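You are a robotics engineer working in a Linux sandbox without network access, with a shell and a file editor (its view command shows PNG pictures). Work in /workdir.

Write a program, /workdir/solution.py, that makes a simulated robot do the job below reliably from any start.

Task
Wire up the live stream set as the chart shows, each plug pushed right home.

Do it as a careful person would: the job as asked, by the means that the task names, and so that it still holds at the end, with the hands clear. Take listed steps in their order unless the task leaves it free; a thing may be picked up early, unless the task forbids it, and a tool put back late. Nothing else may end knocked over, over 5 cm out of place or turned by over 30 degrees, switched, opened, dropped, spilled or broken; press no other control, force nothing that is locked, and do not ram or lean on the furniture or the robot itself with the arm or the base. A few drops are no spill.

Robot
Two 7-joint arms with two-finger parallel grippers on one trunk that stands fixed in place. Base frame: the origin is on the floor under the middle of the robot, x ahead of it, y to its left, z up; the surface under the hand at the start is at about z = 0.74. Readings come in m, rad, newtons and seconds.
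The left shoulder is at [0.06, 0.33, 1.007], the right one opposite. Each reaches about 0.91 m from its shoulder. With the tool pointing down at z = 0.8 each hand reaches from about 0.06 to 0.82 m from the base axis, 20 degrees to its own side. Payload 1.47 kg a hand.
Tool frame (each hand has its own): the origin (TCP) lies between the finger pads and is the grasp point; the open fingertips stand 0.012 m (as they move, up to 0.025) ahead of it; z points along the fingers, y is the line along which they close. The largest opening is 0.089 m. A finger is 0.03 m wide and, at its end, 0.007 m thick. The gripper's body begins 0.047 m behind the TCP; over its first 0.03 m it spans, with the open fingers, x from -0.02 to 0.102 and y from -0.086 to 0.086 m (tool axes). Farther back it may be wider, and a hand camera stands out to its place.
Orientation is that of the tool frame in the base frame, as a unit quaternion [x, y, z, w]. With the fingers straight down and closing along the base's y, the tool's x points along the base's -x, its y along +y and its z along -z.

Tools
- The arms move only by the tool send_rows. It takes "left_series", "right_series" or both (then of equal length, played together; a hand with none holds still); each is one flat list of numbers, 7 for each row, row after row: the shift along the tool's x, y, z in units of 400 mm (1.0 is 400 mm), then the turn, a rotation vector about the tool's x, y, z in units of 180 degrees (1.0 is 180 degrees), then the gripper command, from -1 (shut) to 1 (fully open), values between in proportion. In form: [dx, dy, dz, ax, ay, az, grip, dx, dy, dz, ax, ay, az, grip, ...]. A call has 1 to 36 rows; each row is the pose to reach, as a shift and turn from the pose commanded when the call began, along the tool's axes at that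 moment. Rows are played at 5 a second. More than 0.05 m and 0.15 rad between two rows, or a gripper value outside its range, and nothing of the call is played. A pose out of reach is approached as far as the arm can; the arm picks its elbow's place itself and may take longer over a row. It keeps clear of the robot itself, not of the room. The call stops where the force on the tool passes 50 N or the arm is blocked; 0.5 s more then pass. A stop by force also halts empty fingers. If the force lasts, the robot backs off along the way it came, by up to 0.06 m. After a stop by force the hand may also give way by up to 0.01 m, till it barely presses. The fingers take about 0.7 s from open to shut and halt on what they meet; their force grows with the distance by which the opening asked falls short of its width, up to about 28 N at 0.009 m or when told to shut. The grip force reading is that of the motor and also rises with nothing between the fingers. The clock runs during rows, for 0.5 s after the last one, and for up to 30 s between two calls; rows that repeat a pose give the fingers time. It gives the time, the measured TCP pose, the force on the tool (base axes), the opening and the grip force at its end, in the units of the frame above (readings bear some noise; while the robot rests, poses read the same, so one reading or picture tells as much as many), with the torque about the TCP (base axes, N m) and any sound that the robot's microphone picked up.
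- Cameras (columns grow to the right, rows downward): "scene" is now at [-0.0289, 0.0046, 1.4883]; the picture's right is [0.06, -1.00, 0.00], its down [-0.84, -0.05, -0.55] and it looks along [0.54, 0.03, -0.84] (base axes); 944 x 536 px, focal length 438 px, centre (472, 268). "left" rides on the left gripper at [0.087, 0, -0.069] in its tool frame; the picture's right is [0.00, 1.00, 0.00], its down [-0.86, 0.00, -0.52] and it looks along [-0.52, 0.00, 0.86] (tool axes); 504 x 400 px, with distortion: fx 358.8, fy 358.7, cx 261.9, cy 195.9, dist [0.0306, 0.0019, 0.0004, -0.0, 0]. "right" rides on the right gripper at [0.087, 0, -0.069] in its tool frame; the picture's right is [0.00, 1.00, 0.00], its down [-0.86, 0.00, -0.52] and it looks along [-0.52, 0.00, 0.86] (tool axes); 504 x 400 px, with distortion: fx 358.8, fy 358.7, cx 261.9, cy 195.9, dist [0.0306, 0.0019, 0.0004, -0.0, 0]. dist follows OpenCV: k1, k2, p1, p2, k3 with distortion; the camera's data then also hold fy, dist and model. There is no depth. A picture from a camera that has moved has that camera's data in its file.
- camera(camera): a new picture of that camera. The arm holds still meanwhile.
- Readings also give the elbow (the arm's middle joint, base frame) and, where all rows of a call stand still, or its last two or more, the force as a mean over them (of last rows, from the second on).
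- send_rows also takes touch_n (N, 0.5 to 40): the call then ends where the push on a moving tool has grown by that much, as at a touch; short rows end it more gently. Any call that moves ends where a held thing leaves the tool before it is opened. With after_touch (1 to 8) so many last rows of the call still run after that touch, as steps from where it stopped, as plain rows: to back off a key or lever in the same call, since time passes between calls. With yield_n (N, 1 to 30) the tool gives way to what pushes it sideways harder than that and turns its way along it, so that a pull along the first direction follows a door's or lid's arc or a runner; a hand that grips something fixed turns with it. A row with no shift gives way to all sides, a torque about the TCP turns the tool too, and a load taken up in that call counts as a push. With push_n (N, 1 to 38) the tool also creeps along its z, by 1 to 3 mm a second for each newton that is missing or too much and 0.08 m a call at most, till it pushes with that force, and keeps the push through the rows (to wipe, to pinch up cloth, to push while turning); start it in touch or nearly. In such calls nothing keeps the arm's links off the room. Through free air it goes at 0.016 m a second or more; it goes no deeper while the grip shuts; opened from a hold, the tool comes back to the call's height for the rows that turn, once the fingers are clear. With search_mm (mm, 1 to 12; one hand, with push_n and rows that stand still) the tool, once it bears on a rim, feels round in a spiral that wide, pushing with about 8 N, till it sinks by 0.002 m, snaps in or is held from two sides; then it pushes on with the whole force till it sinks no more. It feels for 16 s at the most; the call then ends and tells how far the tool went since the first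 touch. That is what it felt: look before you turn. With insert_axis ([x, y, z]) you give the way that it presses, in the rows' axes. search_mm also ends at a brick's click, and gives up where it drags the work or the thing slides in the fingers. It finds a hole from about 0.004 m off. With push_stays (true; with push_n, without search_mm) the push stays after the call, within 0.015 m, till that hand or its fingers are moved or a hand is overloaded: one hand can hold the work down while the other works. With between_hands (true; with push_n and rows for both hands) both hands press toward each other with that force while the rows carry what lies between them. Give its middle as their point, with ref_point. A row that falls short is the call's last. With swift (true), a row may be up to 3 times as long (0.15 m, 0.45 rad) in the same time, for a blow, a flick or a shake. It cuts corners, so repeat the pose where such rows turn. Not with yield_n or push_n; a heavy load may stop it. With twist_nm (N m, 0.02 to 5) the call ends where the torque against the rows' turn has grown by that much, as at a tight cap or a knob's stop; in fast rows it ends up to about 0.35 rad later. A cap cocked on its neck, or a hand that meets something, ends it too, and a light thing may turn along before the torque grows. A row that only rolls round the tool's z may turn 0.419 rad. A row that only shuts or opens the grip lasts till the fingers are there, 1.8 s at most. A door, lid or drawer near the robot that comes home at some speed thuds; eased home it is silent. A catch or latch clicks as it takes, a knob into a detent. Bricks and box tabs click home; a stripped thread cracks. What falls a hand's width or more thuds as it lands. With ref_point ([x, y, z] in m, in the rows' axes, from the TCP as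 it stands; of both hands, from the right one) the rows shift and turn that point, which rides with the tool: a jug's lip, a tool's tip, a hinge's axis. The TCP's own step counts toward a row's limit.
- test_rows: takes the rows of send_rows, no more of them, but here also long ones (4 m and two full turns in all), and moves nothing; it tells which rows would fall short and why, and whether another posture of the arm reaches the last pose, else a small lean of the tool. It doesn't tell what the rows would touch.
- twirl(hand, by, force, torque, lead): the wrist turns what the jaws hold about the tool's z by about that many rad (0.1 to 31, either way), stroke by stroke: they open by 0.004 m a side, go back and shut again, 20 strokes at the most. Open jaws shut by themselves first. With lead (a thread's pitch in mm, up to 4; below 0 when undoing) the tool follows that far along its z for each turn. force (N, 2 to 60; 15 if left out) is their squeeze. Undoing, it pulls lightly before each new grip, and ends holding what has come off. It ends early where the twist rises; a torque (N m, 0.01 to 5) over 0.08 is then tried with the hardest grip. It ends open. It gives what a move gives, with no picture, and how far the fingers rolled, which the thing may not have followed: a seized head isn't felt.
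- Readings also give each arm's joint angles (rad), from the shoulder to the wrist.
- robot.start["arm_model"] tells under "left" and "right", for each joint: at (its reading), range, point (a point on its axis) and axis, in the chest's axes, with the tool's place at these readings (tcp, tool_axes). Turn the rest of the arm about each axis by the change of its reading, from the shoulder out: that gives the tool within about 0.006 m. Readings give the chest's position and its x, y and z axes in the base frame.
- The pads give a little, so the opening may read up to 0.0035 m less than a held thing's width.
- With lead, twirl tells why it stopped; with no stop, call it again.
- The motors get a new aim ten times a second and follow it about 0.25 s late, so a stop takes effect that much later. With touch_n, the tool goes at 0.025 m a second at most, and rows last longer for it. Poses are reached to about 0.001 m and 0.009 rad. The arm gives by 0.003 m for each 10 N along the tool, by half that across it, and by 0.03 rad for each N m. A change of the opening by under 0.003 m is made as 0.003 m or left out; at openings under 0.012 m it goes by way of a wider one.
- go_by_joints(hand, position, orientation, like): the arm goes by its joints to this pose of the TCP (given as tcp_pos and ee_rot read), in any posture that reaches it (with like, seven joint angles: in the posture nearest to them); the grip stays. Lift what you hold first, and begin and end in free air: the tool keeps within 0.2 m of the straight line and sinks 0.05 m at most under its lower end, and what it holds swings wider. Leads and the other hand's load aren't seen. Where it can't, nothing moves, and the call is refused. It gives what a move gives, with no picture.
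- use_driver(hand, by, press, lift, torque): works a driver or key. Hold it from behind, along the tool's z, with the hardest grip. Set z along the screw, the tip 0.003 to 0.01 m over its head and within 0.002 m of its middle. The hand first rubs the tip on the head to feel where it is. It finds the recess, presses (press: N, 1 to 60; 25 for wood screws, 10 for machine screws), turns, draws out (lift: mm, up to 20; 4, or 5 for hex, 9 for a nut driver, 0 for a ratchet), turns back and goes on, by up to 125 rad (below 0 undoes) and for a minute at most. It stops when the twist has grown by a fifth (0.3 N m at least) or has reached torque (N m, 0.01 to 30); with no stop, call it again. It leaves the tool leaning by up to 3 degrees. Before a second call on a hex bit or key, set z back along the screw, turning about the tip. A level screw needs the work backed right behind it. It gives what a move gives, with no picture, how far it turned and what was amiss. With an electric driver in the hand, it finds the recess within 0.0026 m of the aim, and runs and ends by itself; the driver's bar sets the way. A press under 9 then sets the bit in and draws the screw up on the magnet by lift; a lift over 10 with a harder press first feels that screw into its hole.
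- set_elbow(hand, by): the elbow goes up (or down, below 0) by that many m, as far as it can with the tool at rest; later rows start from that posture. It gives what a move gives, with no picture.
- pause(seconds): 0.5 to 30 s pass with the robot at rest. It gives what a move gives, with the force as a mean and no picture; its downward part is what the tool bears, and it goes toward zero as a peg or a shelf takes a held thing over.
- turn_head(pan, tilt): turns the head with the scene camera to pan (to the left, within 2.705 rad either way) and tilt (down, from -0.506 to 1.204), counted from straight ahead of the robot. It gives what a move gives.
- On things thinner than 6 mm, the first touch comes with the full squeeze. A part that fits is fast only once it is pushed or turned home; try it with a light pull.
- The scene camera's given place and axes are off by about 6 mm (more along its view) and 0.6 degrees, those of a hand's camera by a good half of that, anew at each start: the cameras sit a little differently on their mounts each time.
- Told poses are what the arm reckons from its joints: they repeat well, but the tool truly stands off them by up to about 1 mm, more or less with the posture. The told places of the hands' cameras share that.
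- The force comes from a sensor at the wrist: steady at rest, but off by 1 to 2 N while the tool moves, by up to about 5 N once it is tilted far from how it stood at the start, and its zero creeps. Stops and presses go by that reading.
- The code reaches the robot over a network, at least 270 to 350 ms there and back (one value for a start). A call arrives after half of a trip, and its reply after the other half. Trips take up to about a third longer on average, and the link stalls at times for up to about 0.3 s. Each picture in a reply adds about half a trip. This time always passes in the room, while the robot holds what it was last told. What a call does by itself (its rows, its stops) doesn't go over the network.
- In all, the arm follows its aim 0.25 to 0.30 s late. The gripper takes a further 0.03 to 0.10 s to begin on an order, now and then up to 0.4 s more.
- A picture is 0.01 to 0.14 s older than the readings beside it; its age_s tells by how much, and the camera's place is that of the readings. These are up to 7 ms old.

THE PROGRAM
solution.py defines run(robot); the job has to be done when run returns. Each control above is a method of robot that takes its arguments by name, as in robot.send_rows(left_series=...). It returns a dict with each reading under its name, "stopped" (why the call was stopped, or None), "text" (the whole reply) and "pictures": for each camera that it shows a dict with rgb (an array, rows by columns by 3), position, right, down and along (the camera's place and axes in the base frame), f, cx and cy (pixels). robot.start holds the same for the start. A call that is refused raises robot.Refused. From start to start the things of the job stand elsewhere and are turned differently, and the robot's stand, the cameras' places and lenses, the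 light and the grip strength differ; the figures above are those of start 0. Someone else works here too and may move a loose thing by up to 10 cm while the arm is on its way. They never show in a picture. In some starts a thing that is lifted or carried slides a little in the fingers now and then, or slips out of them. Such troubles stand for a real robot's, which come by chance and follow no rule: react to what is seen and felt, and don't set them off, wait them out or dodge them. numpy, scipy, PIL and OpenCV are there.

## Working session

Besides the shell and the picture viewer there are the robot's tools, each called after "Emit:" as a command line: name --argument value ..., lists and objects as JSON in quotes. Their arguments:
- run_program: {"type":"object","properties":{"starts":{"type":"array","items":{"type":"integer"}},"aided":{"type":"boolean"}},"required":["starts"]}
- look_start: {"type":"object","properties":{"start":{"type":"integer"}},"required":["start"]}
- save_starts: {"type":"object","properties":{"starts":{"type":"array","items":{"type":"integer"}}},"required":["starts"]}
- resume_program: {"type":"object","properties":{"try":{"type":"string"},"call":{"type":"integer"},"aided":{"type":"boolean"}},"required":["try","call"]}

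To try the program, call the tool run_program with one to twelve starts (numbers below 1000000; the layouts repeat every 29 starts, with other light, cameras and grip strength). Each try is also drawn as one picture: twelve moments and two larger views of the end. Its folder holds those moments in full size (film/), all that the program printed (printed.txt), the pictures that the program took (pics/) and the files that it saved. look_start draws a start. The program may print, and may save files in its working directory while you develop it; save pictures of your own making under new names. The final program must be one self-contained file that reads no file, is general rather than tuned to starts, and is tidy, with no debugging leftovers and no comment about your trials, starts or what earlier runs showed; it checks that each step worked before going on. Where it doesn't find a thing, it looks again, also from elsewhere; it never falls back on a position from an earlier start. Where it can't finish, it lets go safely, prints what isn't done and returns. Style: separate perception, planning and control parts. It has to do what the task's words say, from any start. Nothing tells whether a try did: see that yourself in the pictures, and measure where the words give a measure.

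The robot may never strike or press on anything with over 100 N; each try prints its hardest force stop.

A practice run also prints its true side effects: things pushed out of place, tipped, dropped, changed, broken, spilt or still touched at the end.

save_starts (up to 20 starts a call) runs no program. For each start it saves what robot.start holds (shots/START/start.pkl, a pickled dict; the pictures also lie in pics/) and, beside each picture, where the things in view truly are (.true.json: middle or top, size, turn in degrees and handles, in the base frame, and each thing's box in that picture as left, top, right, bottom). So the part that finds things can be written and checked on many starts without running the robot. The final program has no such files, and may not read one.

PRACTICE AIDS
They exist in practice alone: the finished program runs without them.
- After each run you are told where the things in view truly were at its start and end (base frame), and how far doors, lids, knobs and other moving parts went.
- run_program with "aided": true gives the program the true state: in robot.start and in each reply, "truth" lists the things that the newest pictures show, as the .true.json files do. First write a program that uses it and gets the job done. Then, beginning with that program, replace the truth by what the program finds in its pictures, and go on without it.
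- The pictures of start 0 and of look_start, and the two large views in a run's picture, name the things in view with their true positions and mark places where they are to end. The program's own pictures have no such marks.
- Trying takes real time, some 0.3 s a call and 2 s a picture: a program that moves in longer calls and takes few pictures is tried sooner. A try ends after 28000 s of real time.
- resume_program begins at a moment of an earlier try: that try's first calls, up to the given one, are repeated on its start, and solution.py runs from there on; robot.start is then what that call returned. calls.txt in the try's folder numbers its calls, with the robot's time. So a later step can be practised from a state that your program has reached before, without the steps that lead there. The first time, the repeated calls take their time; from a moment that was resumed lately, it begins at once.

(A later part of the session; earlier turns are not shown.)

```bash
        for distance, left in ((0.06, 0.0), (0.08, 0.04), (0.08, -0.04)):
            pose = front_look_pose(middle, rough.yaw / 2, distance, self.obstacles).ahead(0.0, left, 0.01)
            device = measure_device(self.look_from(self.arms[hand_for(middle)], pose), rough, 0.04)
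            trace("device", rough.kind.name, dev(rough), dev(device))
            if device is not None:
                self.devices[device.kind.name] = device
                return True
        return False

    def survey(self, names):
        """Find these devices, wherever they stand now."""
        missing = set(names)
        for view in self.overviews():
            rough = {name: device for name, device in find_devices(view).items() if name in missing}
            self.devices.update(rough)
            missing -= {name for name, device in rough.items() if self.measure(device)}
            if view is self.scene and len(rough) == len(DEVICES) and not missing:
                self.scene_fix += scene_correction(view, rough, self.devices)
                trace("scene fix", mm(self.scene_fix[:3]), deg(self.scene_fix[3:]))
            if not missing:
                return
        raise Setback("not found: " + ", ".join(sorted(missing)))

    def look_round(self):
        """Take a new picture of the whole table, and find again any device that has been moved."""
        before = self.scene
        self.look_at_scene()
        moved = [name for name, device in self.devices.items() if has_moved(before, self.scene, device)]
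        if moved:
            self.survey(moved)

    # ---- Choosing a plug

    def loose_plugs(self, view, lead):
        """The plugs of a lead that a view shows outside the sockets, by the link that each is to make."""
        links = self.empty_links(lead)
        matches = find_plugs(view, lead, {link.kind for link in links}, (0.50, 0.0), (0.26, 0.66), 2 * MM)
        matches.sort(key=lambda match: 0.1 * self.doubt(match[1]) - match[0])
        trace("  loose", lead, [(round(score, 2), plug.kind.name, mm(plug.middle[:2]), deg(plug.pose.yaw)) for score, plug in matches[:len(links) + 1]])
        return pair_up(links, [plug for score, plug in matches if score > 0.55], self.devices)

    def doubt(self, plug):
        return sum(other.lead == plug.lead and np.linalg.norm(other.middle - plug.middle) < 0.02
                   for other in self.doubts)

    def reluctance(self, link, loose, view):
        """Why not to take a plug next: it has given trouble, it is hemmed in, or its cord would bury others."""
        mate = next(other for other in CHART if other.lead == link.lead and other != link)
        buried = burying(self.seated(link), loose.get(mate, self.seated(mate)), loose.values())
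        out_of_turn = 0.0 if mate in self.gaps else 0.5 if CHART.index(link) < CHART.index(mate) else 1.2
        hemmed_in = min(crowding(view, loose[link]) / 0.04, 1.0)
        trace("  rank", link, "buried %.2f" % buried, "hemmed %.2f" % hemmed_in)
        return 3 * (self.setbacks[link] // 2) + 4 * hemmed_in + 2 * buried + out_of_turn + 0.02 * CHART.index(link)

    def choose_plug(self, links):
        """The loose plug to go on with, and its link."""
        self.look_round()
        for view in self.overviews():
            for device in self.obstacles:
                view.hide_device(device, 4 * MM)
            for link, gap in self.gaps.items():
                view.hide(self.seated(link).at(self.seat(link).ahead(-gap)).corners(4 * MM))
            loose = {link: plug for lead in sorted({link.lead for link in links})
                     for link, plug in self.loose_plugs(view, lead) if link in links}
            if loose:
                link = min(loose, key=lambda link: self.reluctance(link, loose, view))
                return link, loose[link]
        raise Setback("no loose plug is in sight")

    # ---- Picking it up

    def look_about(self, arm, place, offsets):
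        return [self.look_from(arm, plug_look_pose(place, offset, self.obstacles)) for offset in offsets]

    def examine(self, arm, rough):
        """Look at a plug from three sides. Returns it, and the views."""
        kinds = {link.kind for link in self.empty_links(rough.lead)}
        views = self.look_about(arm, rough.middle, PLUG_LOOKS[:1])
        near = [plug for _, plug in find_plugs(views[0], rough.lead, kinds, rough.middle, (0.02, 0.02), 1 * MM)
                if np.linalg.norm(plug.middle - rough.middle) < 0.03]
        if not near:
            raise Setback("the plug isn't where it was seen")
        views += self.look_about(arm, near[0].middle, PLUG_LOOKS[1:])
        plug = measure_plug(views, near[0], kinds)
        if plug is None:
            raise Setback("the views of the plug don't agree")
        trace("  examined", plug.kind.name, mm(plug.middle), deg(plug.pose.yaw), "rough off", mm(rough.middle - plug.middle))
        return plug, views

    def arms_for(self, link):
        return sorted(self.arms.values(), key=lambda arm: arm.name != hand_for(self.seat(link).pos))

    def plan_firm_grasp(self, link, plug, cords):
        """An arm and a grasp with which a plug can be taken and pushed home, or None."""
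        seat = self.seat(link)
        for lean in LEANS:
            for grasp, arm in product(firm_grasps(plug, cords, self.obstacles, lean), self.arms_for(link)):
                if arm.can_reach([raised(grasp.pose), grasp.pose, raised(grasp.hand_at(seat)),
                                  *map(grasp.hand_at, rocked_poses(link.kind, seat))]):
                    return arm, grasp
        return None

    def plan_laying_out(self, link, plug, cords):
        """An arm, a grasp and a place with which a plug can be moved to where it is easier to take, or None."""
        for grasp in loose_grasps(plug, cords, self.obstacles):
            places = resting_places(self.scene, plug, grasp, self.seat(link), self.obstacles)
            for place, arm in product(places[:9:4], self.arms_for(link)):
                goal = grasp.hand_at(place)
                if clearance(goal, 0.03, self.obstacles) > 5 * MM and arm.can_reach([grasp.pose, goal]):
                    return arm, grasp, place
        return None

    def close_on(self, arm, grasp):
        self.travel(arm, grasp.pose.shifted(0.025 * UP), opening=grasp.opening, settle=2)
        arm.feel_through(grasp.pose, force=6)
        if arm.pose.pos[2] - grasp.pose.pos[2] > 2 * MM:
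            raise Setback("the fingers came down on something")
        arm.grip(0.0)
        trace("  width", mm(arm.opening), "z", mm(arm.pose.pos[2] - grasp.pose.pos[2]))
        if arm.opening < 1 * MM:
            raise Setback("the fingers shut on nothing")

    def pick_up(self, arm, plug, grasp):
        """Take a plug firmly. Returns the grasp as it has turned out."""
        self.close_on(arm, grasp)
        if abs(arm.opening - plug.kind.width) > 1 * MM:
            raise Setback("the fingers didn't shut on the plug alone")
        expected = (arm.pose @ grasp.hold).shifted(UP * (grasp.pose.pos[2] - arm.pose.pos[2]))
        held = measure_held(arm.look(), plug.at(expected))
        if held is None:
            raise Setback("the plug isn't seen between the fingers")
        return replace(grasp, hold=arm.pose.inverse() @ held.pose)

    def put_down(self, arm, grasp, place):
        goal = grasp.hand_at(place)
        goal = Pose(np.r_[goal.pos[:2], TABLE_Z + FINGER_LENGTH + 3 * MM], goal.axes)
        self.travel(arm, goal.shifted(0.015 * UP), step=0.025)
        arm.feel_through(goal, force=4)
        self.let_go(arm)

    def lay_out(self, arm, link, plug, views):
        """Move a plug that can't be taken firmly as it lies: by its body if that is free, else by its cord."""
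        cords = cord_tops(views, plug, 0.06)
        plan = self.plan_laying_out(link, plug, cords)
        if plan is None or not plan[1].free:
            views = views + self.look_about(arm, plug.pose.to_outer([-0.10, 0.0, 0.0]), PLUG_LOOKS)
            cords = cord_tops(views, plug, 0.14)
            plan = self.plan_laying_out(link, plug, cords)
        if plan is None:
            raise Setback("no hand can take the plug")
        arm, grasp, place = plan
        trace_grasp(link, arm, plug, grasp, place, cords)
        self.close_on(arm, grasp)
        self.put_down(arm, grasp, place)

    # ---- Plugging it in

    def sight_socket(self, arm, link, grasp):
        """Carry the plug to its socket, and measure the device from beside it, where the fingers hide little."""
        for left in (0.05, -0.05, 0.07):
            before = self.seat(link).ahead(-link.kind.pin_length - 0.02, left * SIDE[arm.name])
            self.travel(arm, kept_clear(raised(grasp.hand_at(before)), self.obstacles), step=0.03)
            view, known = arm.look(), self.devices[link.device]
            device = measure_device(view, known, 0.11)
            trace("  sight", dev(known), dev(device))
            if device is not None:
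                self.devices[link.device] = device
                if np.hypot(device.x - known.x, device.y - known.y) < 0.015:
                    return view
        raise Setback("the socket isn't where it was seen")

    def check_hold(self, arm, link, grasp, view):
        expected = self.seated(link).at(arm.pose @ grasp.hold)
        held = measure_held(view, expected)
        if held is None or abs(arm.opening - link.kind.width) > 1 * MM:
            raise Setback("the plug has slipped")
        if np.linalg.norm(held.middle - expected.middle) > 2 * MM or abs(expected.pose.change_to(held.pose)[4]) > 5 * DEG:
            raise Setback("the plug has slid in the fingers")

    def felt_gap(self, arm, link, grasp):
        return -self.seat(link).to_inner((arm.pose @ grasp.hold).pos)[0]

    def watch_gap(self, arm, link, grasp, reference):
        """Look how far the held plug is from home. The reference is a view and the device as it stood in it."""
        view, (earlier, device) = arm.look(), reference
        creep = front_creep(earlier, view, device, link.label)
        if creep is not None:
            self.devices[link.device] = replace(device, x=device.x + creep[0], y=device.y + creep[1])
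        felt = self.felt_gap(arm, link, grasp)
        seen = measure_gap(view, self.seated(link), felt)
        trace("  watch creep", creep is not None and mm(creep[:2]), "felt", mm(felt), "seen", seen and mm(seen), "snap", arm.snapped)
        return felt if seen is None else seen

    def push(self, arm, link, grasp, advance, swings):
        force = -arm.force @ self.seat(link).axes[:, 0]
        load = np.clip(PUSH_FORCE - force, 0.0, PUSH_FORCE) / ARM_STIFFNESS
        advance = min(advance, (MAX_PUSH_FORCE - force) / ARM_STIFFNESS if force > PUSH_FORCE else advance)
        poses = stroke(link.kind, arm.aim @ grasp.hold, load, advance, swings)
        if arm.play([grasp.hand_at(pose) for pose in poses]):
            raise Setback("the push was stopped")

    def work_home(self, arm, link, grasp, earlier):
        """Rock and push the held plug on until it snaps home or gains no more. Returns the gap that is left."""
        kind, reference, idle = link.kind, (earlier, self.devices[link.device]), 0
        gap, progress = self.felt_gap(arm, link, grasp), 4 * MM if kind.is_round else 1 * MM
        for _ in range(10):
            self.push(arm, link, grasp, np.clip(progress, 0.0, max(gap, 0.0)) + 0.8 * MM, 3)
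            if arm.snapped:
                self.push(arm, link, grasp, 0.8 * MM, 1)
                return min(self.watch_gap(arm, link, grasp, reference), 0.0)
            before, gap = gap, self.watch_gap(arm, link, grasp, reference)
            progress = before - gap
            idle = idle + 1 if progress < 0.35 * MM else 0
            if idle >= (4 if has_entered(kind, gap) else 2) or gap < -6 * MM:
                break
        return gap

    def plug_in(self, arm, link, grasp):
        kind = link.kind
        self.check_hold(arm, link, grasp, self.sight_socket(arm, link, grasp))
        for attempt, offset in enumerate(AIM_OFFSETS):
            far, near, close, home = (grasp.hand_at(self.seat(link).ahead(-gap, *offset))
                                      for gap in (*(kind.pin_length + np.array([13, 6, 3]) * MM), 0.0))
            arm.move(*([raised(far)] if attempt == 0 else []), far, near, step=0.02, settle=2)
            view = arm.look()
            self.check_hold(arm, link, grasp, view)
            arm.snapped = False
            arm.feel_through(close, home, force=6)
            gap = self.felt_gap(arm, link, grasp)
            trace("  touch", mm(offset), "depth", mm(kind.pin_length - gap), "at", mm(self.seat(link).to_inner((arm.pose @ grasp.hold).pos)))
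            if gap < kind.pin_length - 1.5 * MM or kind is USB_C:
                gap = self.work_home(arm, link, grasp, view)
            if has_entered(kind, gap):
                self.gaps[link] = max(gap, 0.0)
                self.let_go(arm)
                return
        raise Setback("the plug doesn't find the socket")

    def lay_aside(self, arm, link, grasp):
        """Put a plug that is still in the fingers back on the table."""
        if arm.opening > 6 * MM:
            arm.move(arm.aim.shifted(-0.015 * heading(arm.aim.yaw)), step=5 * MM, settle=0)
            places = resting_places(self.scene, self.seated(link), grasp, self.seat(link), self.obstacles)
            self.put_down(arm, grasp, places[0] if places else grasp.pose @ grasp.hold)

    def connect(self, link, rough):
        """Take a loose plug to its socket."""
        looker = self.arms[hand_for(self.seat(link).pos + rough.middle)]
        plug, views = self.examine(looker, rough)
        if plug.kind is not link.kind:
            link = next(other for other in self.empty_links(link.lead) if other.kind is plug.kind)
        cords = cord_tops(views, plug, 0.06)
        plan = self.plan_firm_grasp(link, plug, cords)
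        if plan is None:
            self.lay_out(looker, link, plug, views)
            raise Setback("the plug had to be laid out first")
        arm, grasp = plan
        trace_grasp(link, arm, plug, grasp, None, cords)
        grasp = self.pick_up(arm, plug, grasp)
        try:
            self.plug_in(arm, link, grasp)
        except Setback:
            self.lay_aside(arm, link, grasp)
            raise

    # ---- Checking

    def inspect(self, link):
        """Look how far a plug is in its socket, and note it."""
        for distance, left in ((0.03, 0.0), (0.04, 0.04), (0.04, -0.04)):
            seat = self.seat(link)
            pose = front_look_pose(seat.ahead(0.0, left).pos, seat.yaw, distance, self.obstacles)
            view = self.look_from(self.arms[hand_for(seat.pos)], pose)
            device = measure_device(view, self.devices[link.device], 0.03)
            trace("inspect", link, dev(self.devices[link.device]), dev(device))
            if device is None:
                continue
            self.devices[link.device] = device
            gaps = (measure_gap(view, self.seated(link), expected)
                    for expected in (self.gaps[link], *np.arange(0.0, link.kind.pin_length, 4 * MM)))
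            gap = next((gap for gap in gaps if gap is not None), None)
            if gap is not None:
                self.gaps[link] = max(gap, 0.0)
                return
        if device is None:
            raise Setback("the socket can't be seen")
        del self.gaps[link]

    def press_again(self, link):
        """Grip a plug that is partly in its socket, and work it home."""
        self.inspect(link)
        if self.gaps.get(link, 0.0) < HOME_GAP:
            return
        arm, plug = self.arms_for(link)[0], self.seat(link).ahead(-self.gaps[link])
        for lean in LEANS:
            grasp = socket_grasp(link.kind, plug, lean)
            if arm.can_reach([grasp.hand_at(pose) for pose in rocked_poses(link.kind, self.seat(link))]):
                break
        self.close_on(arm, grasp)
        arm.snapped = False
        self.gaps[link] = max(self.work_home(arm, link, grasp, arm.look()), 0.0)
        self.let_go(arm)

    # ---- The whole job

    def attempt(self, links, action, *arguments):
        """Do a step for some links and return its result. After a setback, count it and free the hands."""
        try:
            return action(*arguments)
        except Setback as setback:
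            trace("SETBACK", [str(link) for link in links], setback)
            self.setbacks.update(links)
            self.free_hands()
        return None

    def free_hands(self):
        for arm in self.arms.values():
            if arm.pose.pos[2] < TRAVEL_Z - 5 * MM or arm.asked_opening == 0.0:
                self.let_go(arm)
            if arm.asked_opening < MAX_OPENING:
                self.withdraw(arm)

    def step(self, links):
        """Bring one of these links nearer to being made."""
        started = [link for link in links if link in self.gaps]
        if started:
            self.setbacks[started[0]] += 1
            self.attempt([], self.press_again, started[0])
            return
        choice = self.attempt(links, self.choose_plug, links)
        if choice is not None:
            link, plug = choice
            trace("NEXT", link)
            self.attempt([link], self.connect, link, plug)
            self.doubts.append(plug)

    def prepare(self):
        self.robot.turn_head(pan=0.0, tilt=0.9)
        for arm in self.arms.values():
            arm.move(level_hand([0.38, 0.30 * SIDE[arm.name], 0.98]), settle=0)
        for arm in self.arms.values():
            arm.calibrate()
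        self.look_at_scene()
        self.survey(DEVICES)

    def wire_up(self):
        checked = False
        while True:
            links = [link for link in self.unfinished() if self.setbacks[link] < MAX_SETBACKS]
            if links:
                self.step(links)
                checked = False
            elif checked:
                return
            else:
                self.attempt([], self.look_round)
                for link in sorted(self.gaps, key=lambda link: -self.seat(link).pos[1]):
                    self.attempt([link], self.inspect, link)
                checked = True


def run(robot):
    job = Job(robot)
    try:
        job.prepare()
        job.wire_up()
    except (Setback, robot.Refused) as trouble:
        print("Stopped:", trouble)
    job.free_hands()
    for arm in job.arms.values():
        job.park(arm)
    for link in job.unfinished():
        print("Not done:", link)
E
cat >> src/p4_planning.py <<'E'
def has_entered(kind, gap):
    return gap < kind.pin_length - 2.5 * MM


E
cat > dev/t15.py <<'E'
from lib import *
import re
# creep tracking on run 16
L=open(rd(16)+'/log.txt').read().splitlines(); last=None; ref=None; link=None
for i,l in enumerate(L[:640]):
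    m=re.match(r'      view (\d+)',l)
    if m: last=int(m[1])
    if l.startswith('NEXT'): link=next(k for k in CHART if str(k)==l[5:])
    m=re.match(r'  sight .*\((.*), (.*), (.*)\)$',l)
    if m: d=Device(DEVICES[link.device],float(m[1])*MM,float(m[2])*MM,float(m[3])*DEG)
    if l.startswith('  touch'): ref=lv(16,last); print(link)
    if l.startswith('  watch'):
        _t=trace; o=[]; trace=lambda *a:o.append(a); c=front_creep(ref,lv(16,last),d,link.label); trace=_t
        m=re.match(r'  watch (\d) \((.*), (.*), (.*)\) f',l)
        old=m and mm(Device(d.kind,float(m[2])*MM,float(m[3])*MM,float(m[4])*DEG).seat(link.label).pos[:2]-d.seat(link.label).pos[:2])
        print('  ',c is not None and mm(c[:2]),o and o[0][1:],old,end=';')
E
cd dev; python3 t15.py
cat > t16.py <<'E'
from lib import *
from dl import dev0
E
python3 - <<'E'
import sys; sys.path.insert(0,'/workdir/dev')
from lib import *
D={'microphone':(0.6439,0.3122,21),'mixer':(0.6188,0.1303,-0.5),'charger':(0.5904,-0.066,-9.1),'phone dock':(0.5841,-0.2262,-6.6),'ring light':(0.5887,-0.3956,0)}
D=[Device(DEVICES[n],x,y,a*DEG) for n,(x,y,a) in D.items()]
o=[]; trace=lambda *a:o.append(a[2]); import lib; lib.trace=trace
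for a,b in ((7,24),(24,40),(40,52),(127,142),(7,142),(142,146)):
    o.clear(); [has_moved(lv(16,a),lv(16,b),d) for d in D]; print(a,b,o)
g=pickle.load(open(rd(16)+'/grasp_145.pkl','rb')); plug=Plug('green',MINI_JACK,Pose(*g['plug'])); V=[lv(16,k) for k in (143,144,145)]
t=time.time(); c=cord_tops(V,plug,0.14); print({k:len(v) for k,v in c.items()},time.time()-t)
print([(mm(p.pos[:2]),deg(p.yaw)) for p in follow_cord(plug,c['green'])])
t=time.time(); print(len(firm_grasps(plug,c,D,0)),[(g.free,round(g.cost,1),mm(g.hold.pos),deg(g.pose.yaw)) for g in loose_grasps(plug,c,D)][:5],time.time()-t)
G=loose_grasps(plug,c,D)[0]; t=time.time(); print([mm(p.pos) for p in resting_places(lv(16,142),plug,G,D[1].seat('LIVE'),D)[:6]],time.time()-t)
E
```

```text
purple lead to mixer MIC
  creep 0.78 0.2
   [0.7, 0.0] [] [0.4, -0.3];  creep 0.78 0.2
   [0.7, 0.4] [] [0.5, 0.2];  creep 0.76 0.2
   [0.8, 2.5] [] [1.1, 2.2];  creep 0.78 0.2
   [1.1, 2.0] [] [1.1, 1.7];  creep 0.81 0.2
   [2.0, 2.1] [] [2.1, 1.5];  creep 0.84 0.2
   [2.4, 2.0] [] [2.3, 1.4];  creep 0.81 0.2
   [2.9, 2.1] [] [2.8, 1.4];  creep 0.83 0.2
   [3.8, 2.2] [] [3.9, 1.2];  creep 0.83 0.2
   [4.1, 2.6] [] [4.1, 1.6];  creep 0.82 0.2
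   [4.5, 2.4] [] [4.5, 1.2];purple lead to microphone OUT
  creep 0.39 0.17
   False [] [0.7, -0.1];  creep 0.35 0.17
   False [] [1.1, 0.1];  creep 0.32 0.17
   False [] [0.8, 0.3];  creep 0.34 0.17
   False [] [0.8, 0.4];  creep 0.34 0.17
   False [] [0.6, 1.1];  creep 0.33 0.17
   False [] [0.8, 2.0];  creep 0.38 0.17
   False [] [1.3, 2.9];  creep 0.37 0.17
   False [] [1.5, 3.4];  creep 0.38 0.17
   False [] [2.0, 3.5];red lead to charger SOUND
  creep 0.77 0.28
   [0.3, 0.2] [] [0.3, -0.0];  creep 0.78 0.28
   [0.2, -0.1] [] [0.3, -0.3];  creep 0.84 0.28
   [0.1, 0.5] [] [0.2, 0.2];  creep 0.84 0.28
   [0.1, 0.1] [] [0.3, -0.1];  creep 0.86 0.28
   [0.4, 0.2] [] [0.4, -0.1];red lead to mixer POWER
  creep 0.92 0.38
   [0.1, 0.1] [] [-0.1, 0.4];  creep 0.92 0.38
   [0.1, -0.1] [] [-0.1, 0.1];  creep 0.93 0.38
   [0.1, 0.1] [] [-0.1, 0.4];  creep 0.93 0.38
   [0.1, 0.1] [] [-0.1, 0.4];  creep 0.91 0.38
   [0.3, -0.0] [] [0.1, 0.2];  creep 0.84 0.38
   [0.8, 0.1] [] [0.8, -0.0];  creep 0.77 0.38
   [1.5, 0.1] [] [1.3, -0.3];  creep 0.73 0.38
   [1.8, 0.0] [] [1.6, -0.5];blue lead to charger PHONE
blue lead to charger PHONE
blue lead to charger PHONE
blue lead to charger PHONE
blue lead to charger PHONE
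  creep 0.77 0.25
   [0.5, 0.1] [] [1.2, 0.1];  creep 0.76 0.25
   [0.0, 0.0] [] [0.7, 0.0];  creep 0.81 0.25
   [0.5, -0.2] [] [1.2, -0.3];  creep 0.86 0.25
   [0.4, -0.2] [] [0.9, -0.2];  creep 0.86 0.25
   [-0.0, -0.2] [] None;  creep 0.89 0.25
   [0.6, -0.2] [] None;blue lead to phone dock POWER
  creep 0.82 0.29
   [0.4, 0.1] [] [0.8, 0.1];  creep 0.82 0.29
   [0.3, 0.0] [] [0.4, 0.1];  creep 0.84 0.29
   [0.4, -0.0] [] [0.3, 0.0];  creep 0.83 0.29
   [0.3, -0.1] [] [0.1, 0.0];  creep 0.82 0.29
   [0.8, -0.0] [] [0.3, 0.2];yellow lead to charger LAMP
yellow lead to charger LAMP
  creep 0.71 0.13
   [1.2, -0.4] [] [1.3, -0.5];  creep 0.76 0.13
   [1.2, -1.3] [] [4.9, 1.2];  creep 0.68 0.13
   [1.2, -2.0] [] None;  creep 0.7 0.13
   [2.1, -2.0] [] None;  creep 0.64 0.13
   [2.6, -2.5] [] None;  creep 0.61 0.13
   [3.4, -3.1] [] None;yellow lead to ring light POWER
  creep 0.78 0.35
   [0.4, 0.2] [] [2.9, 2.0];  creep 0.79 0.35
   [0.3, -0.0] [] [3.3, 2.6];  creep 0.79 0.35
   [0.5, 0.0] [] [1.1, -0.2];  creep 0.8 0.35
   [-0.2, 0.1] [] [0.6, -0.3];green lead to phone dock AUDIO
  creep 0.72 0.18
   [0.2, 0.2] [] None;  creep 0.75 0.18
   [0.3, 0.1] [] None;  creep 0.77 0.18
   [0.4, 0.5] [] None;  creep 0.75 0.18
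   [0.6, 2.2] [] None;  creep 0.73 0.18
   [0.7, 3.1] [] None;  creep 0.75 0.18
   [0.9, 3.5] [] None;  creep 0.71 0.18
   [1.4, 4.1] [] [2.6, 3.9];  creep 0.74 0.18
   [1.6, 4.0] [] None;7 24 [np.float64(0.0), np.float64(0.01), np.float64(0.0), np.float64(0.0), np.float64(0.0)]
24 40 [np.float64(0.04), np.float64(0.0), np.float64(0.0), np.float64(0.0), np.float64(0.0)]
40 52 [np.float64(0.0), np.float64(0.0), np.float64(0.02), np.float64(0.0), np.float64(0.0)]
127 142 [np.float64(0.0), np.float64(0.0), np.float64(0.0), np.float64(0.05), np.float64(0.0)]
7 142 [np.float64(0.04), np.float64(0.04), np.float64(0.11), np.float64(0.09), np.float64(0.02)]
142 146 [np.float64(0.11), np.float64(0.98), np.float64(0.63), np.float64(0.85), np.float64(0.87)]
{'purple': 1480, 'red': 2037, 'green': 531, 'blue': 258, 'yellow': 0} 0.28774166107177734
[([419.5, 47.0], 68.2), ([417.7, 41.7], 69.8), ([410.9, 23.4], 69.8), ([407.7, 15.3], 69.1), ([404.3, 7.0], 68.2), ([400.6, -1.3], 67.3), ([397.2, -9.6], 67.3), ([394.4, -17.7], 69.3), ([391.9, -26.1], 71.2), ([388.0, -34.1], 67.7), ([383.3, -41.6], 62.6), ([378.4, -49.2], 60.0)]
0 [(True, np.float64(14.3), [98.9, 3.2, -19.5], 67.3), (True, np.float64(18.3), [-98.9, -3.2, -19.5], -112.7), (False, np.float64(82.7), [-3.0, 0.0, -23.8], 40.5), (False, np.float64(84.0), [3.0, 0.0, -23.8], 50.5), (False, np.float64(86.7), [3.0, -0.0, -23.8], -139.5)] 0.10767889022827148
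[[544.1, 44.9, 746.0], [544.2, 64.9, 746.0], [564.2, 64.8, 746.0], [564.1, 44.8, 746.0], [563.9, 24.8, 746.0], [504.9, 145.3, 746.0]] 0.13388633728027344
```

```bash
cd /workdir && ls src dev runs | head -100 && wc -l src/* && cat src/p0*
```

```text
dev:
ba.py
base.py
build.py
camu.py
devs.pkl
dl.py
e1.py
e10.py
e11.py
e12.py
e2.py
e3.py
e4.py
e5.py
e6.py
e7.py
e8.py
e9.py
face.py
fing.py
hooks.py
ld.py
lib.py
mont.py
t1.py
t10.py
t11.py
t12.py
t13.py
t14.py
t15.py
t16.py
t2.py
t3.py
t4.py
t5.py
t6.py
t7.py
t8.py
t9.py
txt.py
v1.py
vg.py
vv.py

runs:
003_start0
004_start0
005_start0
006_start0
007_start0
009_start0
009_start29
009_start58
009_start87
010_start29
010_start87
011_start0
011_start58
012_start58
013_start0
013_start29
014_start58
015_start0
016_start0

src:
p0_models.py
p1_camera.py
p2_devices.py
p3_plugs.py
p4_planning.py
p5_control.py
  229 src/p0_models.py
  176 src/p1_camera.py
  284 src/p2_devices.py
  216 src/p3_plugs.py
  249 src/p4_planning.py
  558 src/p5_control.py
 1712 total
"""Wire up the live stream set as its chart shows, each plug pushed right home.

The file has four parts: models (what the things look like), perception
(pictures in, poses out), planning (geometry only) and control (robot moves).
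Lengths are in metres and angles in radians unless a name says otherwise.
"""
from collections import Counter
from dataclasses import dataclass, replace
from functools import cached_property, lru_cache
from itertools import permutations, product

import cv2
import numpy as np
from PIL import Image, ImageDraw, ImageFont
from scipy.ndimage import map_coordinates
from scipy.optimize import least_squares
from scipy.spatial.transform import Rotation

# =============================================================================
# Models
# =============================================================================

MM = 1e-3
DEG = np.pi / 180
UP = np.array([0.0, 0.0, 1.0])
TABLE_Z = 0.74
HANDS = ("left", "right")
SIDE = {"left": 1.0, "right": -1.0}

MAX_OPENING = 0.089
FINGER_LENGTH = 0.025        # from the TCP to the tips of nearly shut fingers
FINGER_WIDTH = 0.030
FINGER_THICKNESS = 0.007
FINGER_END = {0.089: 9.63 * MM, 0.040: 21.51 * MM, 0.015: 22.5 * MM}   # as seen, along tool z, by opening
# A finger and its linkage as boxes, in mm: across its width, out from its pad, back from its end.
FINGER_BOXES = (((-16, 16), (0, 7.5), (0, 40)), ((-8, 8), (0, 14.5), (11, 50)),
                ((-8, 9), (4, 23), (46, 60)), ((-8, 8), (6, 34), (60, 80)))


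@dataclass(frozen=True)
class PlugKind:
    """A plug's shape. Its frame sits at the shoulder, x along the pin, z up."""
    name: str
    length: float
    width: float
    height: float
    rounding: float
    pin_length: float
    pin_width: float
    pin_height: float

    @property
    def is_round(self):
        return self.width == self.height


JACK = PlugKind("jack", *np.array([35.0, 15.0, 15.0, 0.2, 30.0, 6.35, 6.35]) * MM)
MINI_JACK = PlugKind("mini jack", *np.array([27.3, 12.0, 12.0, 0.2, 14.0, 3.5, 3.5]) * MM)
BARREL = PlugKind("barrel", *np.array([29.0, 13.0, 13.0, 0.2, 9.5, 5.5, 5.5]) * MM)
USB_A = PlugKind("USB-A", *np.array([31.6, 18.0, 10.2, 2.4, 8.0, 12.0, 4.5]) * MM)
USB_C = PlugKind("USB-C", *np.array([27.4, 14.0, 9.6, 2.3, 6.0, 8.3, 2.5]) * MM)
SLEEVE_LENGTH = 11 * MM      # strain relief behind a plug's body
SLEEVE_RADII = (4.1 * MM, 2.9 * MM)
CORD_WIDTH, CORD_LENGTH = 4 * MM, 0.38
LEAD_COLOURS = {"purple": (0.71, 0.50, 1.0), "red": (1.0, 0.34, 0.31), "green": (0.45, 1.0, 0.63),
                "blue": (0.30, 0.54, 1.0), "yellow": (1.0, 0.84, 0.22)}


@dataclass(frozen=True)
class Socket:
    label: str
    kind: PlugKind
    offset: float            # to the right of the front's middle
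    label_size: tuple        # width and height of its lettering, in mm


@dataclass(frozen=True)
class DeviceKind:
    name: str
    width: float
    depth: float
    tower: tuple             # width and height of what stands on its base
    name_width_mm: float
    colour: tuple            # of the front, relative to the table top
    sockets: tuple

    def socket(self, label):
        return next(s for s in self.sockets if s.label == label)


DEVICES = {d.name: d for d in (
    DeviceKind("microphone", 0.100, 0.11, (0.06, 0.25), 72.6, (0.98, 0.77, 0.76), (
        Socket("OUT", JACK, 0.0, (26.7, 8.9)),)),
    DeviceKind("mixer", 0.185, 0.12, (0.185, 0.08), 33.6, (0.25, 0.25, 0.26), (
        Socket("MIC", JACK, -66 * MM, (22.3, 9.1)),
        Socket("EAR", MINI_JACK, -22 * MM, (26.0, 9.1)),
        Socket("POWER", USB_C, 22 * MM, (33.1, 6.7)),
        Socket("LIVE", MINI_JACK, 66 * MM, (27.5, 9.1)))),
    DeviceKind("charger", 0.145, 0.12, (0.0, 0.0), 53.4, (0.71, 0.72, 0.75), (
        Socket("SOUND", USB_A, -46 * MM, (34.6, 7.0)),
        Socket("PHONE", USB_A, 0.0, (33.8, 7.0)),
        Socket("LAMP", BARREL, 46 * MM, (33.7, 8.5)))),
    DeviceKind("phone dock", 0.110, 0.12, (0.09, 0.21), 72.3, (0.86, 0.84, 0.83), (
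        Socket("AUDIO", MINI_JACK, -24 * MM, (34.7, 7.7)),
        Socket("POWER", USB_C, 24 * MM, (33.1, 6.7)))),
    DeviceKind("ring light", 0.110, 0.13, (0.20, 0.38), 61.1, (0.48, 0.71, 0.70), (
        Socket("POWER", BARREL, 0.0, (33.1, 6.7)),)),
)}
FRONT_BOTTOM, FRONT_TOP = 5.2 * MM, 65 * MM      # heights above the table
NAME_HEIGHT, SOCKET_HEIGHT, LABEL_HEIGHT = 12.6 * MM, 34 * MM, 53.8 * MM
PLATE_SIZE = (22.4 * MM, 17 * MM)
HOLE_MARGIN = 0.6 * MM
TOWER_SETBACK = 40 * MM


@dataclass(frozen=True)
class Link:
    """One end of a lead, and the socket that it belongs in."""
    lead: str
    device: str
    label: str

    @property
    def kind(self):
        return DEVICES[self.device].socket(self.label).kind

    def __str__(self):
        return f"{self.lead} lead to {self.device} {self.label}"


# The chart. Short spans and inner ends come first, so that the wiring stays out of the hands' way.
CHART = (Link("purple", "mixer", "MIC"), Link("purple", "microphone", "OUT"),
         Link("red", "charger", "SOUND"), Link("red", "mixer", "POWER"),
         Link("blue", "charger", "PHONE"), Link("blue", "phone dock", "POWER"),
         Link("yellow", "charger", "LAMP"), Link("yellow", "ring light", "POWER"),
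         Link("green", "mixer", "LIVE"), Link("green", "phone dock", "AUDIO"))


def unit(vector):
    return vector / np.linalg.norm(vector, axis=-1, keepdims=True)


def wrap(angle):
    return (angle + np.pi) % (2 * np.pi) - np.pi


def heading(yaw):
    return np.array([np.cos(yaw), np.sin(yaw), 0.0])


def turn(yaw=0.0, pitch=0.0, roll=0.0):
    """Rotation matrix; a positive pitch dips the x axis."""
    return Rotation.from_euler("ZYX", [yaw, pitch, roll]).as_matrix()


def box_corners(*ranges):
    return np.stack(np.meshgrid(*ranges), axis=-1).reshape(-1, 3)


@dataclass(frozen=True, eq=False)
class Pose:
    """A frame: its origin and its axes (the columns)."""
    pos: np.ndarray
    axes: np.ndarray

    def __matmul__(self, other):
        return Pose(self.to_outer(other.pos), self.axes @ other.axes)

    def inverse(self):
        return Pose(-self.pos @ self.axes, self.axes.T)

    def to_outer(self, points):
        return self.pos + np.asarray(points) @ self.axes.T

    def to_inner(self, points):
        return (np.asarray(points) - self.pos) @ self.axes

    def shifted(self, step):
        return Pose(self.pos + step, self.axes)

    def ahead(self, distance, left=0.0, up=0.0):
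        return Pose(self.to_outer([distance, left, up]), self.axes)

    def nudged(self, change):
        """Shifted and turned by six numbers along its own axes."""
        return self @ Pose(np.asarray(change[:3], float), Rotation.from_rotvec(change[3:]).as_matrix())

    def change_to(self, other):
        """The six numbers that nudge this pose onto the other."""
        return np.r_[self.to_inner(other.pos), Rotation.from_matrix(self.axes.T @ other.axes).as_rotvec()]

    @property
    def yaw(self):
        return float(np.arctan2(self.axes[1, 0], self.axes[0, 0]))


@dataclass(frozen=True, eq=False)
class Device:
    """A device on the table: the middle of its front and the way into it."""
    kind: DeviceKind
    x: float
    y: float
    yaw: float

    def front_point(self, right, height):
        right, height = np.broadcast_arrays(right, height)
        return (np.array([self.x, self.y, TABLE_Z]) + right[..., None] * heading(self.yaw - np.pi / 2)
                + height[..., None] * UP)

    def seat(self, label):
        """The pose of a plug that is right home in this socket."""
        return Pose(self.front_point(self.kind.socket(label).offset, SOCKET_HEIGHT), turn(self.yaw))

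    @cached_property
    def frame(self):
        return Pose(self.front_point(0.0, 0.0), turn(self.yaw))

    def boxes(self):
        """The base and what stands on it, each as its lowest and highest corner in the device's frame."""
        kind = self.kind
        return np.array([[(0.0, -kind.width / 2, 0.0), (kind.depth, kind.width / 2, FRONT_TOP)],
                         [(TOWER_SETBACK, -kind.tower[0] / 2, 0.0), (kind.depth, kind.tower[0] / 2, kind.tower[1])]])

    def distance(self, points):
        """How far the nearest of some points is from the device."""
        local = self.frame.to_inner(points)
        return min(np.linalg.norm(local - np.clip(local, low, high), axis=-1).min() for low, high in self.boxes())
```

```bash
cd /workdir && cat src/p1*
```

```text
# =============================================================================
# Perception: cameras
# =============================================================================

def told_camera_pose(picture):
    axes = np.array([picture["right"], picture["down"], picture["along"]], float).T
    return Pose(np.array(picture["position"], float), Rotation.from_matrix(axes).as_matrix())


def table_grid(middle, reach, step, z):
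    """A level grid of points, its rows along x and its columns along y."""
    x, y = (middle[i] + np.arange(-int(reach[i] / step), int(reach[i] / step) + 1) * step for i in (0, 1))
    return np.stack(np.broadcast_arrays(x[:, None], y[None], z), axis=-1)


def table_white(picture):
    """The colour of the table top, from the strip in front of the devices."""
    view = View(picture, told_camera_pose(picture), np.float32(1.0))
    strip = table_grid((0.46, 0.0), (0.07, 0.45), 4 * MM, TABLE_Z)
    colours = view.sample(view.rgb, strip)[view.sees(view.project(strip))]
    level = colours.mean(axis=1)
    return np.median(colours[level >= np.median(level)], axis=0)


class View:
    """A picture, in colours relative to the table top, with the lens and the pose of its camera."""

    def __init__(self, picture, pose, white):
        self.rgb = np.asarray(picture["rgb"], np.float32) / white
        self.grey = self.rgb.mean(axis=2)
        self.pose = pose
        self.focal = np.array([picture["f"], picture.get("fy", picture["f"])], float)
        self.centre = np.array([picture["cx"], picture["cy"]], float)
        self.distortion = np.array(picture.get("dist", np.zeros(5)), float)
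        self.unhidden = np.ones(self.grey.shape, np.float32)

    @cached_property
    def tint(self):
        """For each lead, how much of its hue each pixel holds."""
        chroma = self.rgb - self.grey[..., None]
        strength = (chroma ** 2).sum(axis=2)
        tints = {}
        for lead, colour in LEAD_COLOURS.items():
            own = np.float32(colour / np.mean(colour) - 1)
            along = chroma @ unit(own)
            tints[lead] = np.maximum(along - np.sqrt(np.maximum(strength - along ** 2, 0)), 0) / np.linalg.norm(own)
        return tints

    @cached_property
    def cover(self):
        """For each lead, the share of each pixel that it covers, whatever the shade."""
        return {lead: tint / (self.grey + np.float32(0.02)) for lead, tint in self.tint.items()}

    def any_lead(self, but=None):
        return np.max([cover for lead, cover in self.cover.items() if lead != but], axis=0)

    def hide(self, corners):
        """Mark what lies behind a convex shape as hidden."""
        pixels = np.clip(self.project(corners), -2000, 2000).round().astype(np.int32)
        cv2.fillConvexPoly(self.unhidden, cv2.convexHull(pixels), 0.0)

    def hide_device(self, device, margin):
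        for low, high in device.boxes():
            self.hide(device.frame.to_outer(box_corners(*zip(low - margin, high + margin))))

    def hide_fingers(self, tool, opening):
        end = np.interp(-opening, -np.array(list(FINGER_END)), list(FINGER_END.values()))
        for box in FINGER_BOXES:
            for side in (1, -1):
                self.hide(tool.to_outer(box_corners(*box) * MM * [1, side, -1] + [0, side * opening / 2, end]))

    def project(self, points, pose=None):
        local = (pose or self.pose).to_inner(points)
        depth = np.maximum(local[..., 2], 1e-3)
        x, y = local[..., 0] / depth, local[..., 1] / depth
        k1, k2, p1, p2, k3 = self.distortion
        r2 = x * x + y * y
        gain = 1 + r2 * (k1 + r2 * (k2 + r2 * k3))
        bent = np.stack([x * gain + 2 * p1 * x * y + p2 * (r2 + 2 * x * x),
                         y * gain + 2 * p2 * x * y + p1 * (r2 + 2 * y * y)], axis=-1)
        return bent * self.focal + self.centre

    def sees(self, pixels, margin=2):
        rows, columns = self.grey.shape
        return np.all((pixels >= margin) & (pixels < [columns - margin, rows - margin]), axis=-1)

    def sample(self, image, points):
        """The image's values at a grid of points in space."""
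        pixels = np.clip(self.project(points), -9, 9999).astype(np.float32)
        return cv2.remap(image, pixels, None, cv2.INTER_LINEAR)

    def at_height(self, point, z):
        """Where the sight line through a point meets the level z."""
        ray = point - self.pose.pos
        return self.pose.pos + ray * (z - self.pose.pos[2]) / ray[..., 2:]


def read_pixels(image, pixels):
    return map_coordinates(image, [pixels[..., 1], pixels[..., 0]], order=1, mode="nearest")


def find_edges(image, pixels, normals, reach):
    """Along each normal, the place where the image rises most, and by how much per pixel."""
    steps = np.arange(-reach, reach + 0.01, 0.5)
    profiles = read_pixels(image, pixels[:, None] + steps[:, None] * normals[:, None])
    slopes = profiles[:, 2:] - profiles[:, :-2]
    rise = slopes.max(axis=1)
    peak = steps[1:-1][slopes.argmax(axis=1)]
    weights = np.maximum(slopes - 0.5 * rise[:, None], 1e-9) * (abs(steps[1:-1] - peak[:, None]) <= 1.5)
    offset = weights @ steps[1:-1] / weights.sum(axis=1)
    return pixels + offset[:, None] * normals, rise


def finger_edges(opening):
    """Points on the fingers' straight outlines in the tool frame, and points just further along them."""
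    end = FINGER_END[min(FINGER_END, key=lambda known: abs(known - opening))]
    edges = (((-11, 0.26, -1.42), (11, 0.26, -1.42), 8),        # mm: x, out from the pad, back from the end
             ((-15.24, 0.26, 26), (-15.24, 0.26, 4), 8),
             ((15.55, 3, 0), (15.55, 5.5, 0), 4),
             ((15.55, 7.02, 3), (15.55, 7.02, 11), 6),
             ((7.48, 14.01, 12), (7.48, 14.01, 23), 6))
    points = np.vstack([np.linspace(a, b, count) for a, b, count in edges])
    along = np.vstack([np.tile(unit(np.subtract(b, a)), (count, 1)) for a, b, count in edges])

    def both_fingers(side_step):
        mirrored = [(points + side * side_step * along) * MM * [1, side, -1] + [0, side * opening / 2, end]
                    for side in (1, -1)]
        return np.vstack(mirrored)
    return both_fingers(0.0), both_fingers(0.5)


def calibrate_mount(shots, told_mount):
    """The true pose of a hand camera in the tool frame, from the outlines of the fingers.

    shots holds (picture, opening) pairs. Returns None if the outlines aren't seen clearly.
    """
    scenes = []
    for picture, opening in shots:
        view = View(picture, told_mount, np.float32(1.0))
        points, further = finger_edges(opening)
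        tangent = unit(view.project(further) - view.project(points))
        image = cv2.GaussianBlur(view.grey, (0, 0), 0.7)
        scenes.append((view, image, points, tangent[:, ::-1] * [1, -1]))

    grid = np.arange(-14, 14.1, 1.0) * MM
    shifts = np.stack(np.meshgrid(grid, grid, grid), axis=-1).reshape(-1, 3)
    contrast = np.zeros(len(shifts))
    for view, image, points, outward in scenes:
        pixels = view.project(points - shifts[:, None])
        levels = np.log(image + 8)
        step = read_pixels(levels, pixels + 3 * outward) - read_pixels(levels, pixels - 3 * outward)
        contrast += np.clip(step, -0.5, 0.9).sum(axis=1)
    change = np.r_[shifts[contrast.argmax()] @ told_mount.axes, 0, 0, 0]

    spread = np.r_[[5 * MM] * 3, [0.3 * DEG] * 3]
    for reach in (6, 4, 3):
        found = [find_edges(image, view.project(points, told_mount.nudged(change)), outward, reach)
                 for view, image, points, outward in scenes]

        def misses(trial):
            pose = told_mount.nudged(trial)
            return np.concatenate([((view.project(points, pose) - edges) * outward).sum(axis=1)[rise > 8]
                                   for (view, _, points, outward), (edges, rise) in zip(scenes, found)])
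        change = robust_fit(misses, change, spread, noise=0.35)
    fitting = np.sum(abs(misses(change)) < 0.8) / sum(len(scene[2]) for scene in scenes)
    return told_mount.nudged(change) if fitting > 0.7 else None


def robust_fit(misses, start, spread, noise, expected=0.0):
    """Least squares that discounts outliers and draws the unknowns toward what is expected."""
    def terms(trial):
        scaled = misses(trial) / noise
        return np.r_[np.sign(scaled) * np.sqrt(2 * np.log1p(scaled ** 2 / 2)), (trial - expected) / spread]
    return least_squares(terms, start, x_scale=spread, max_nfev=40).x
```

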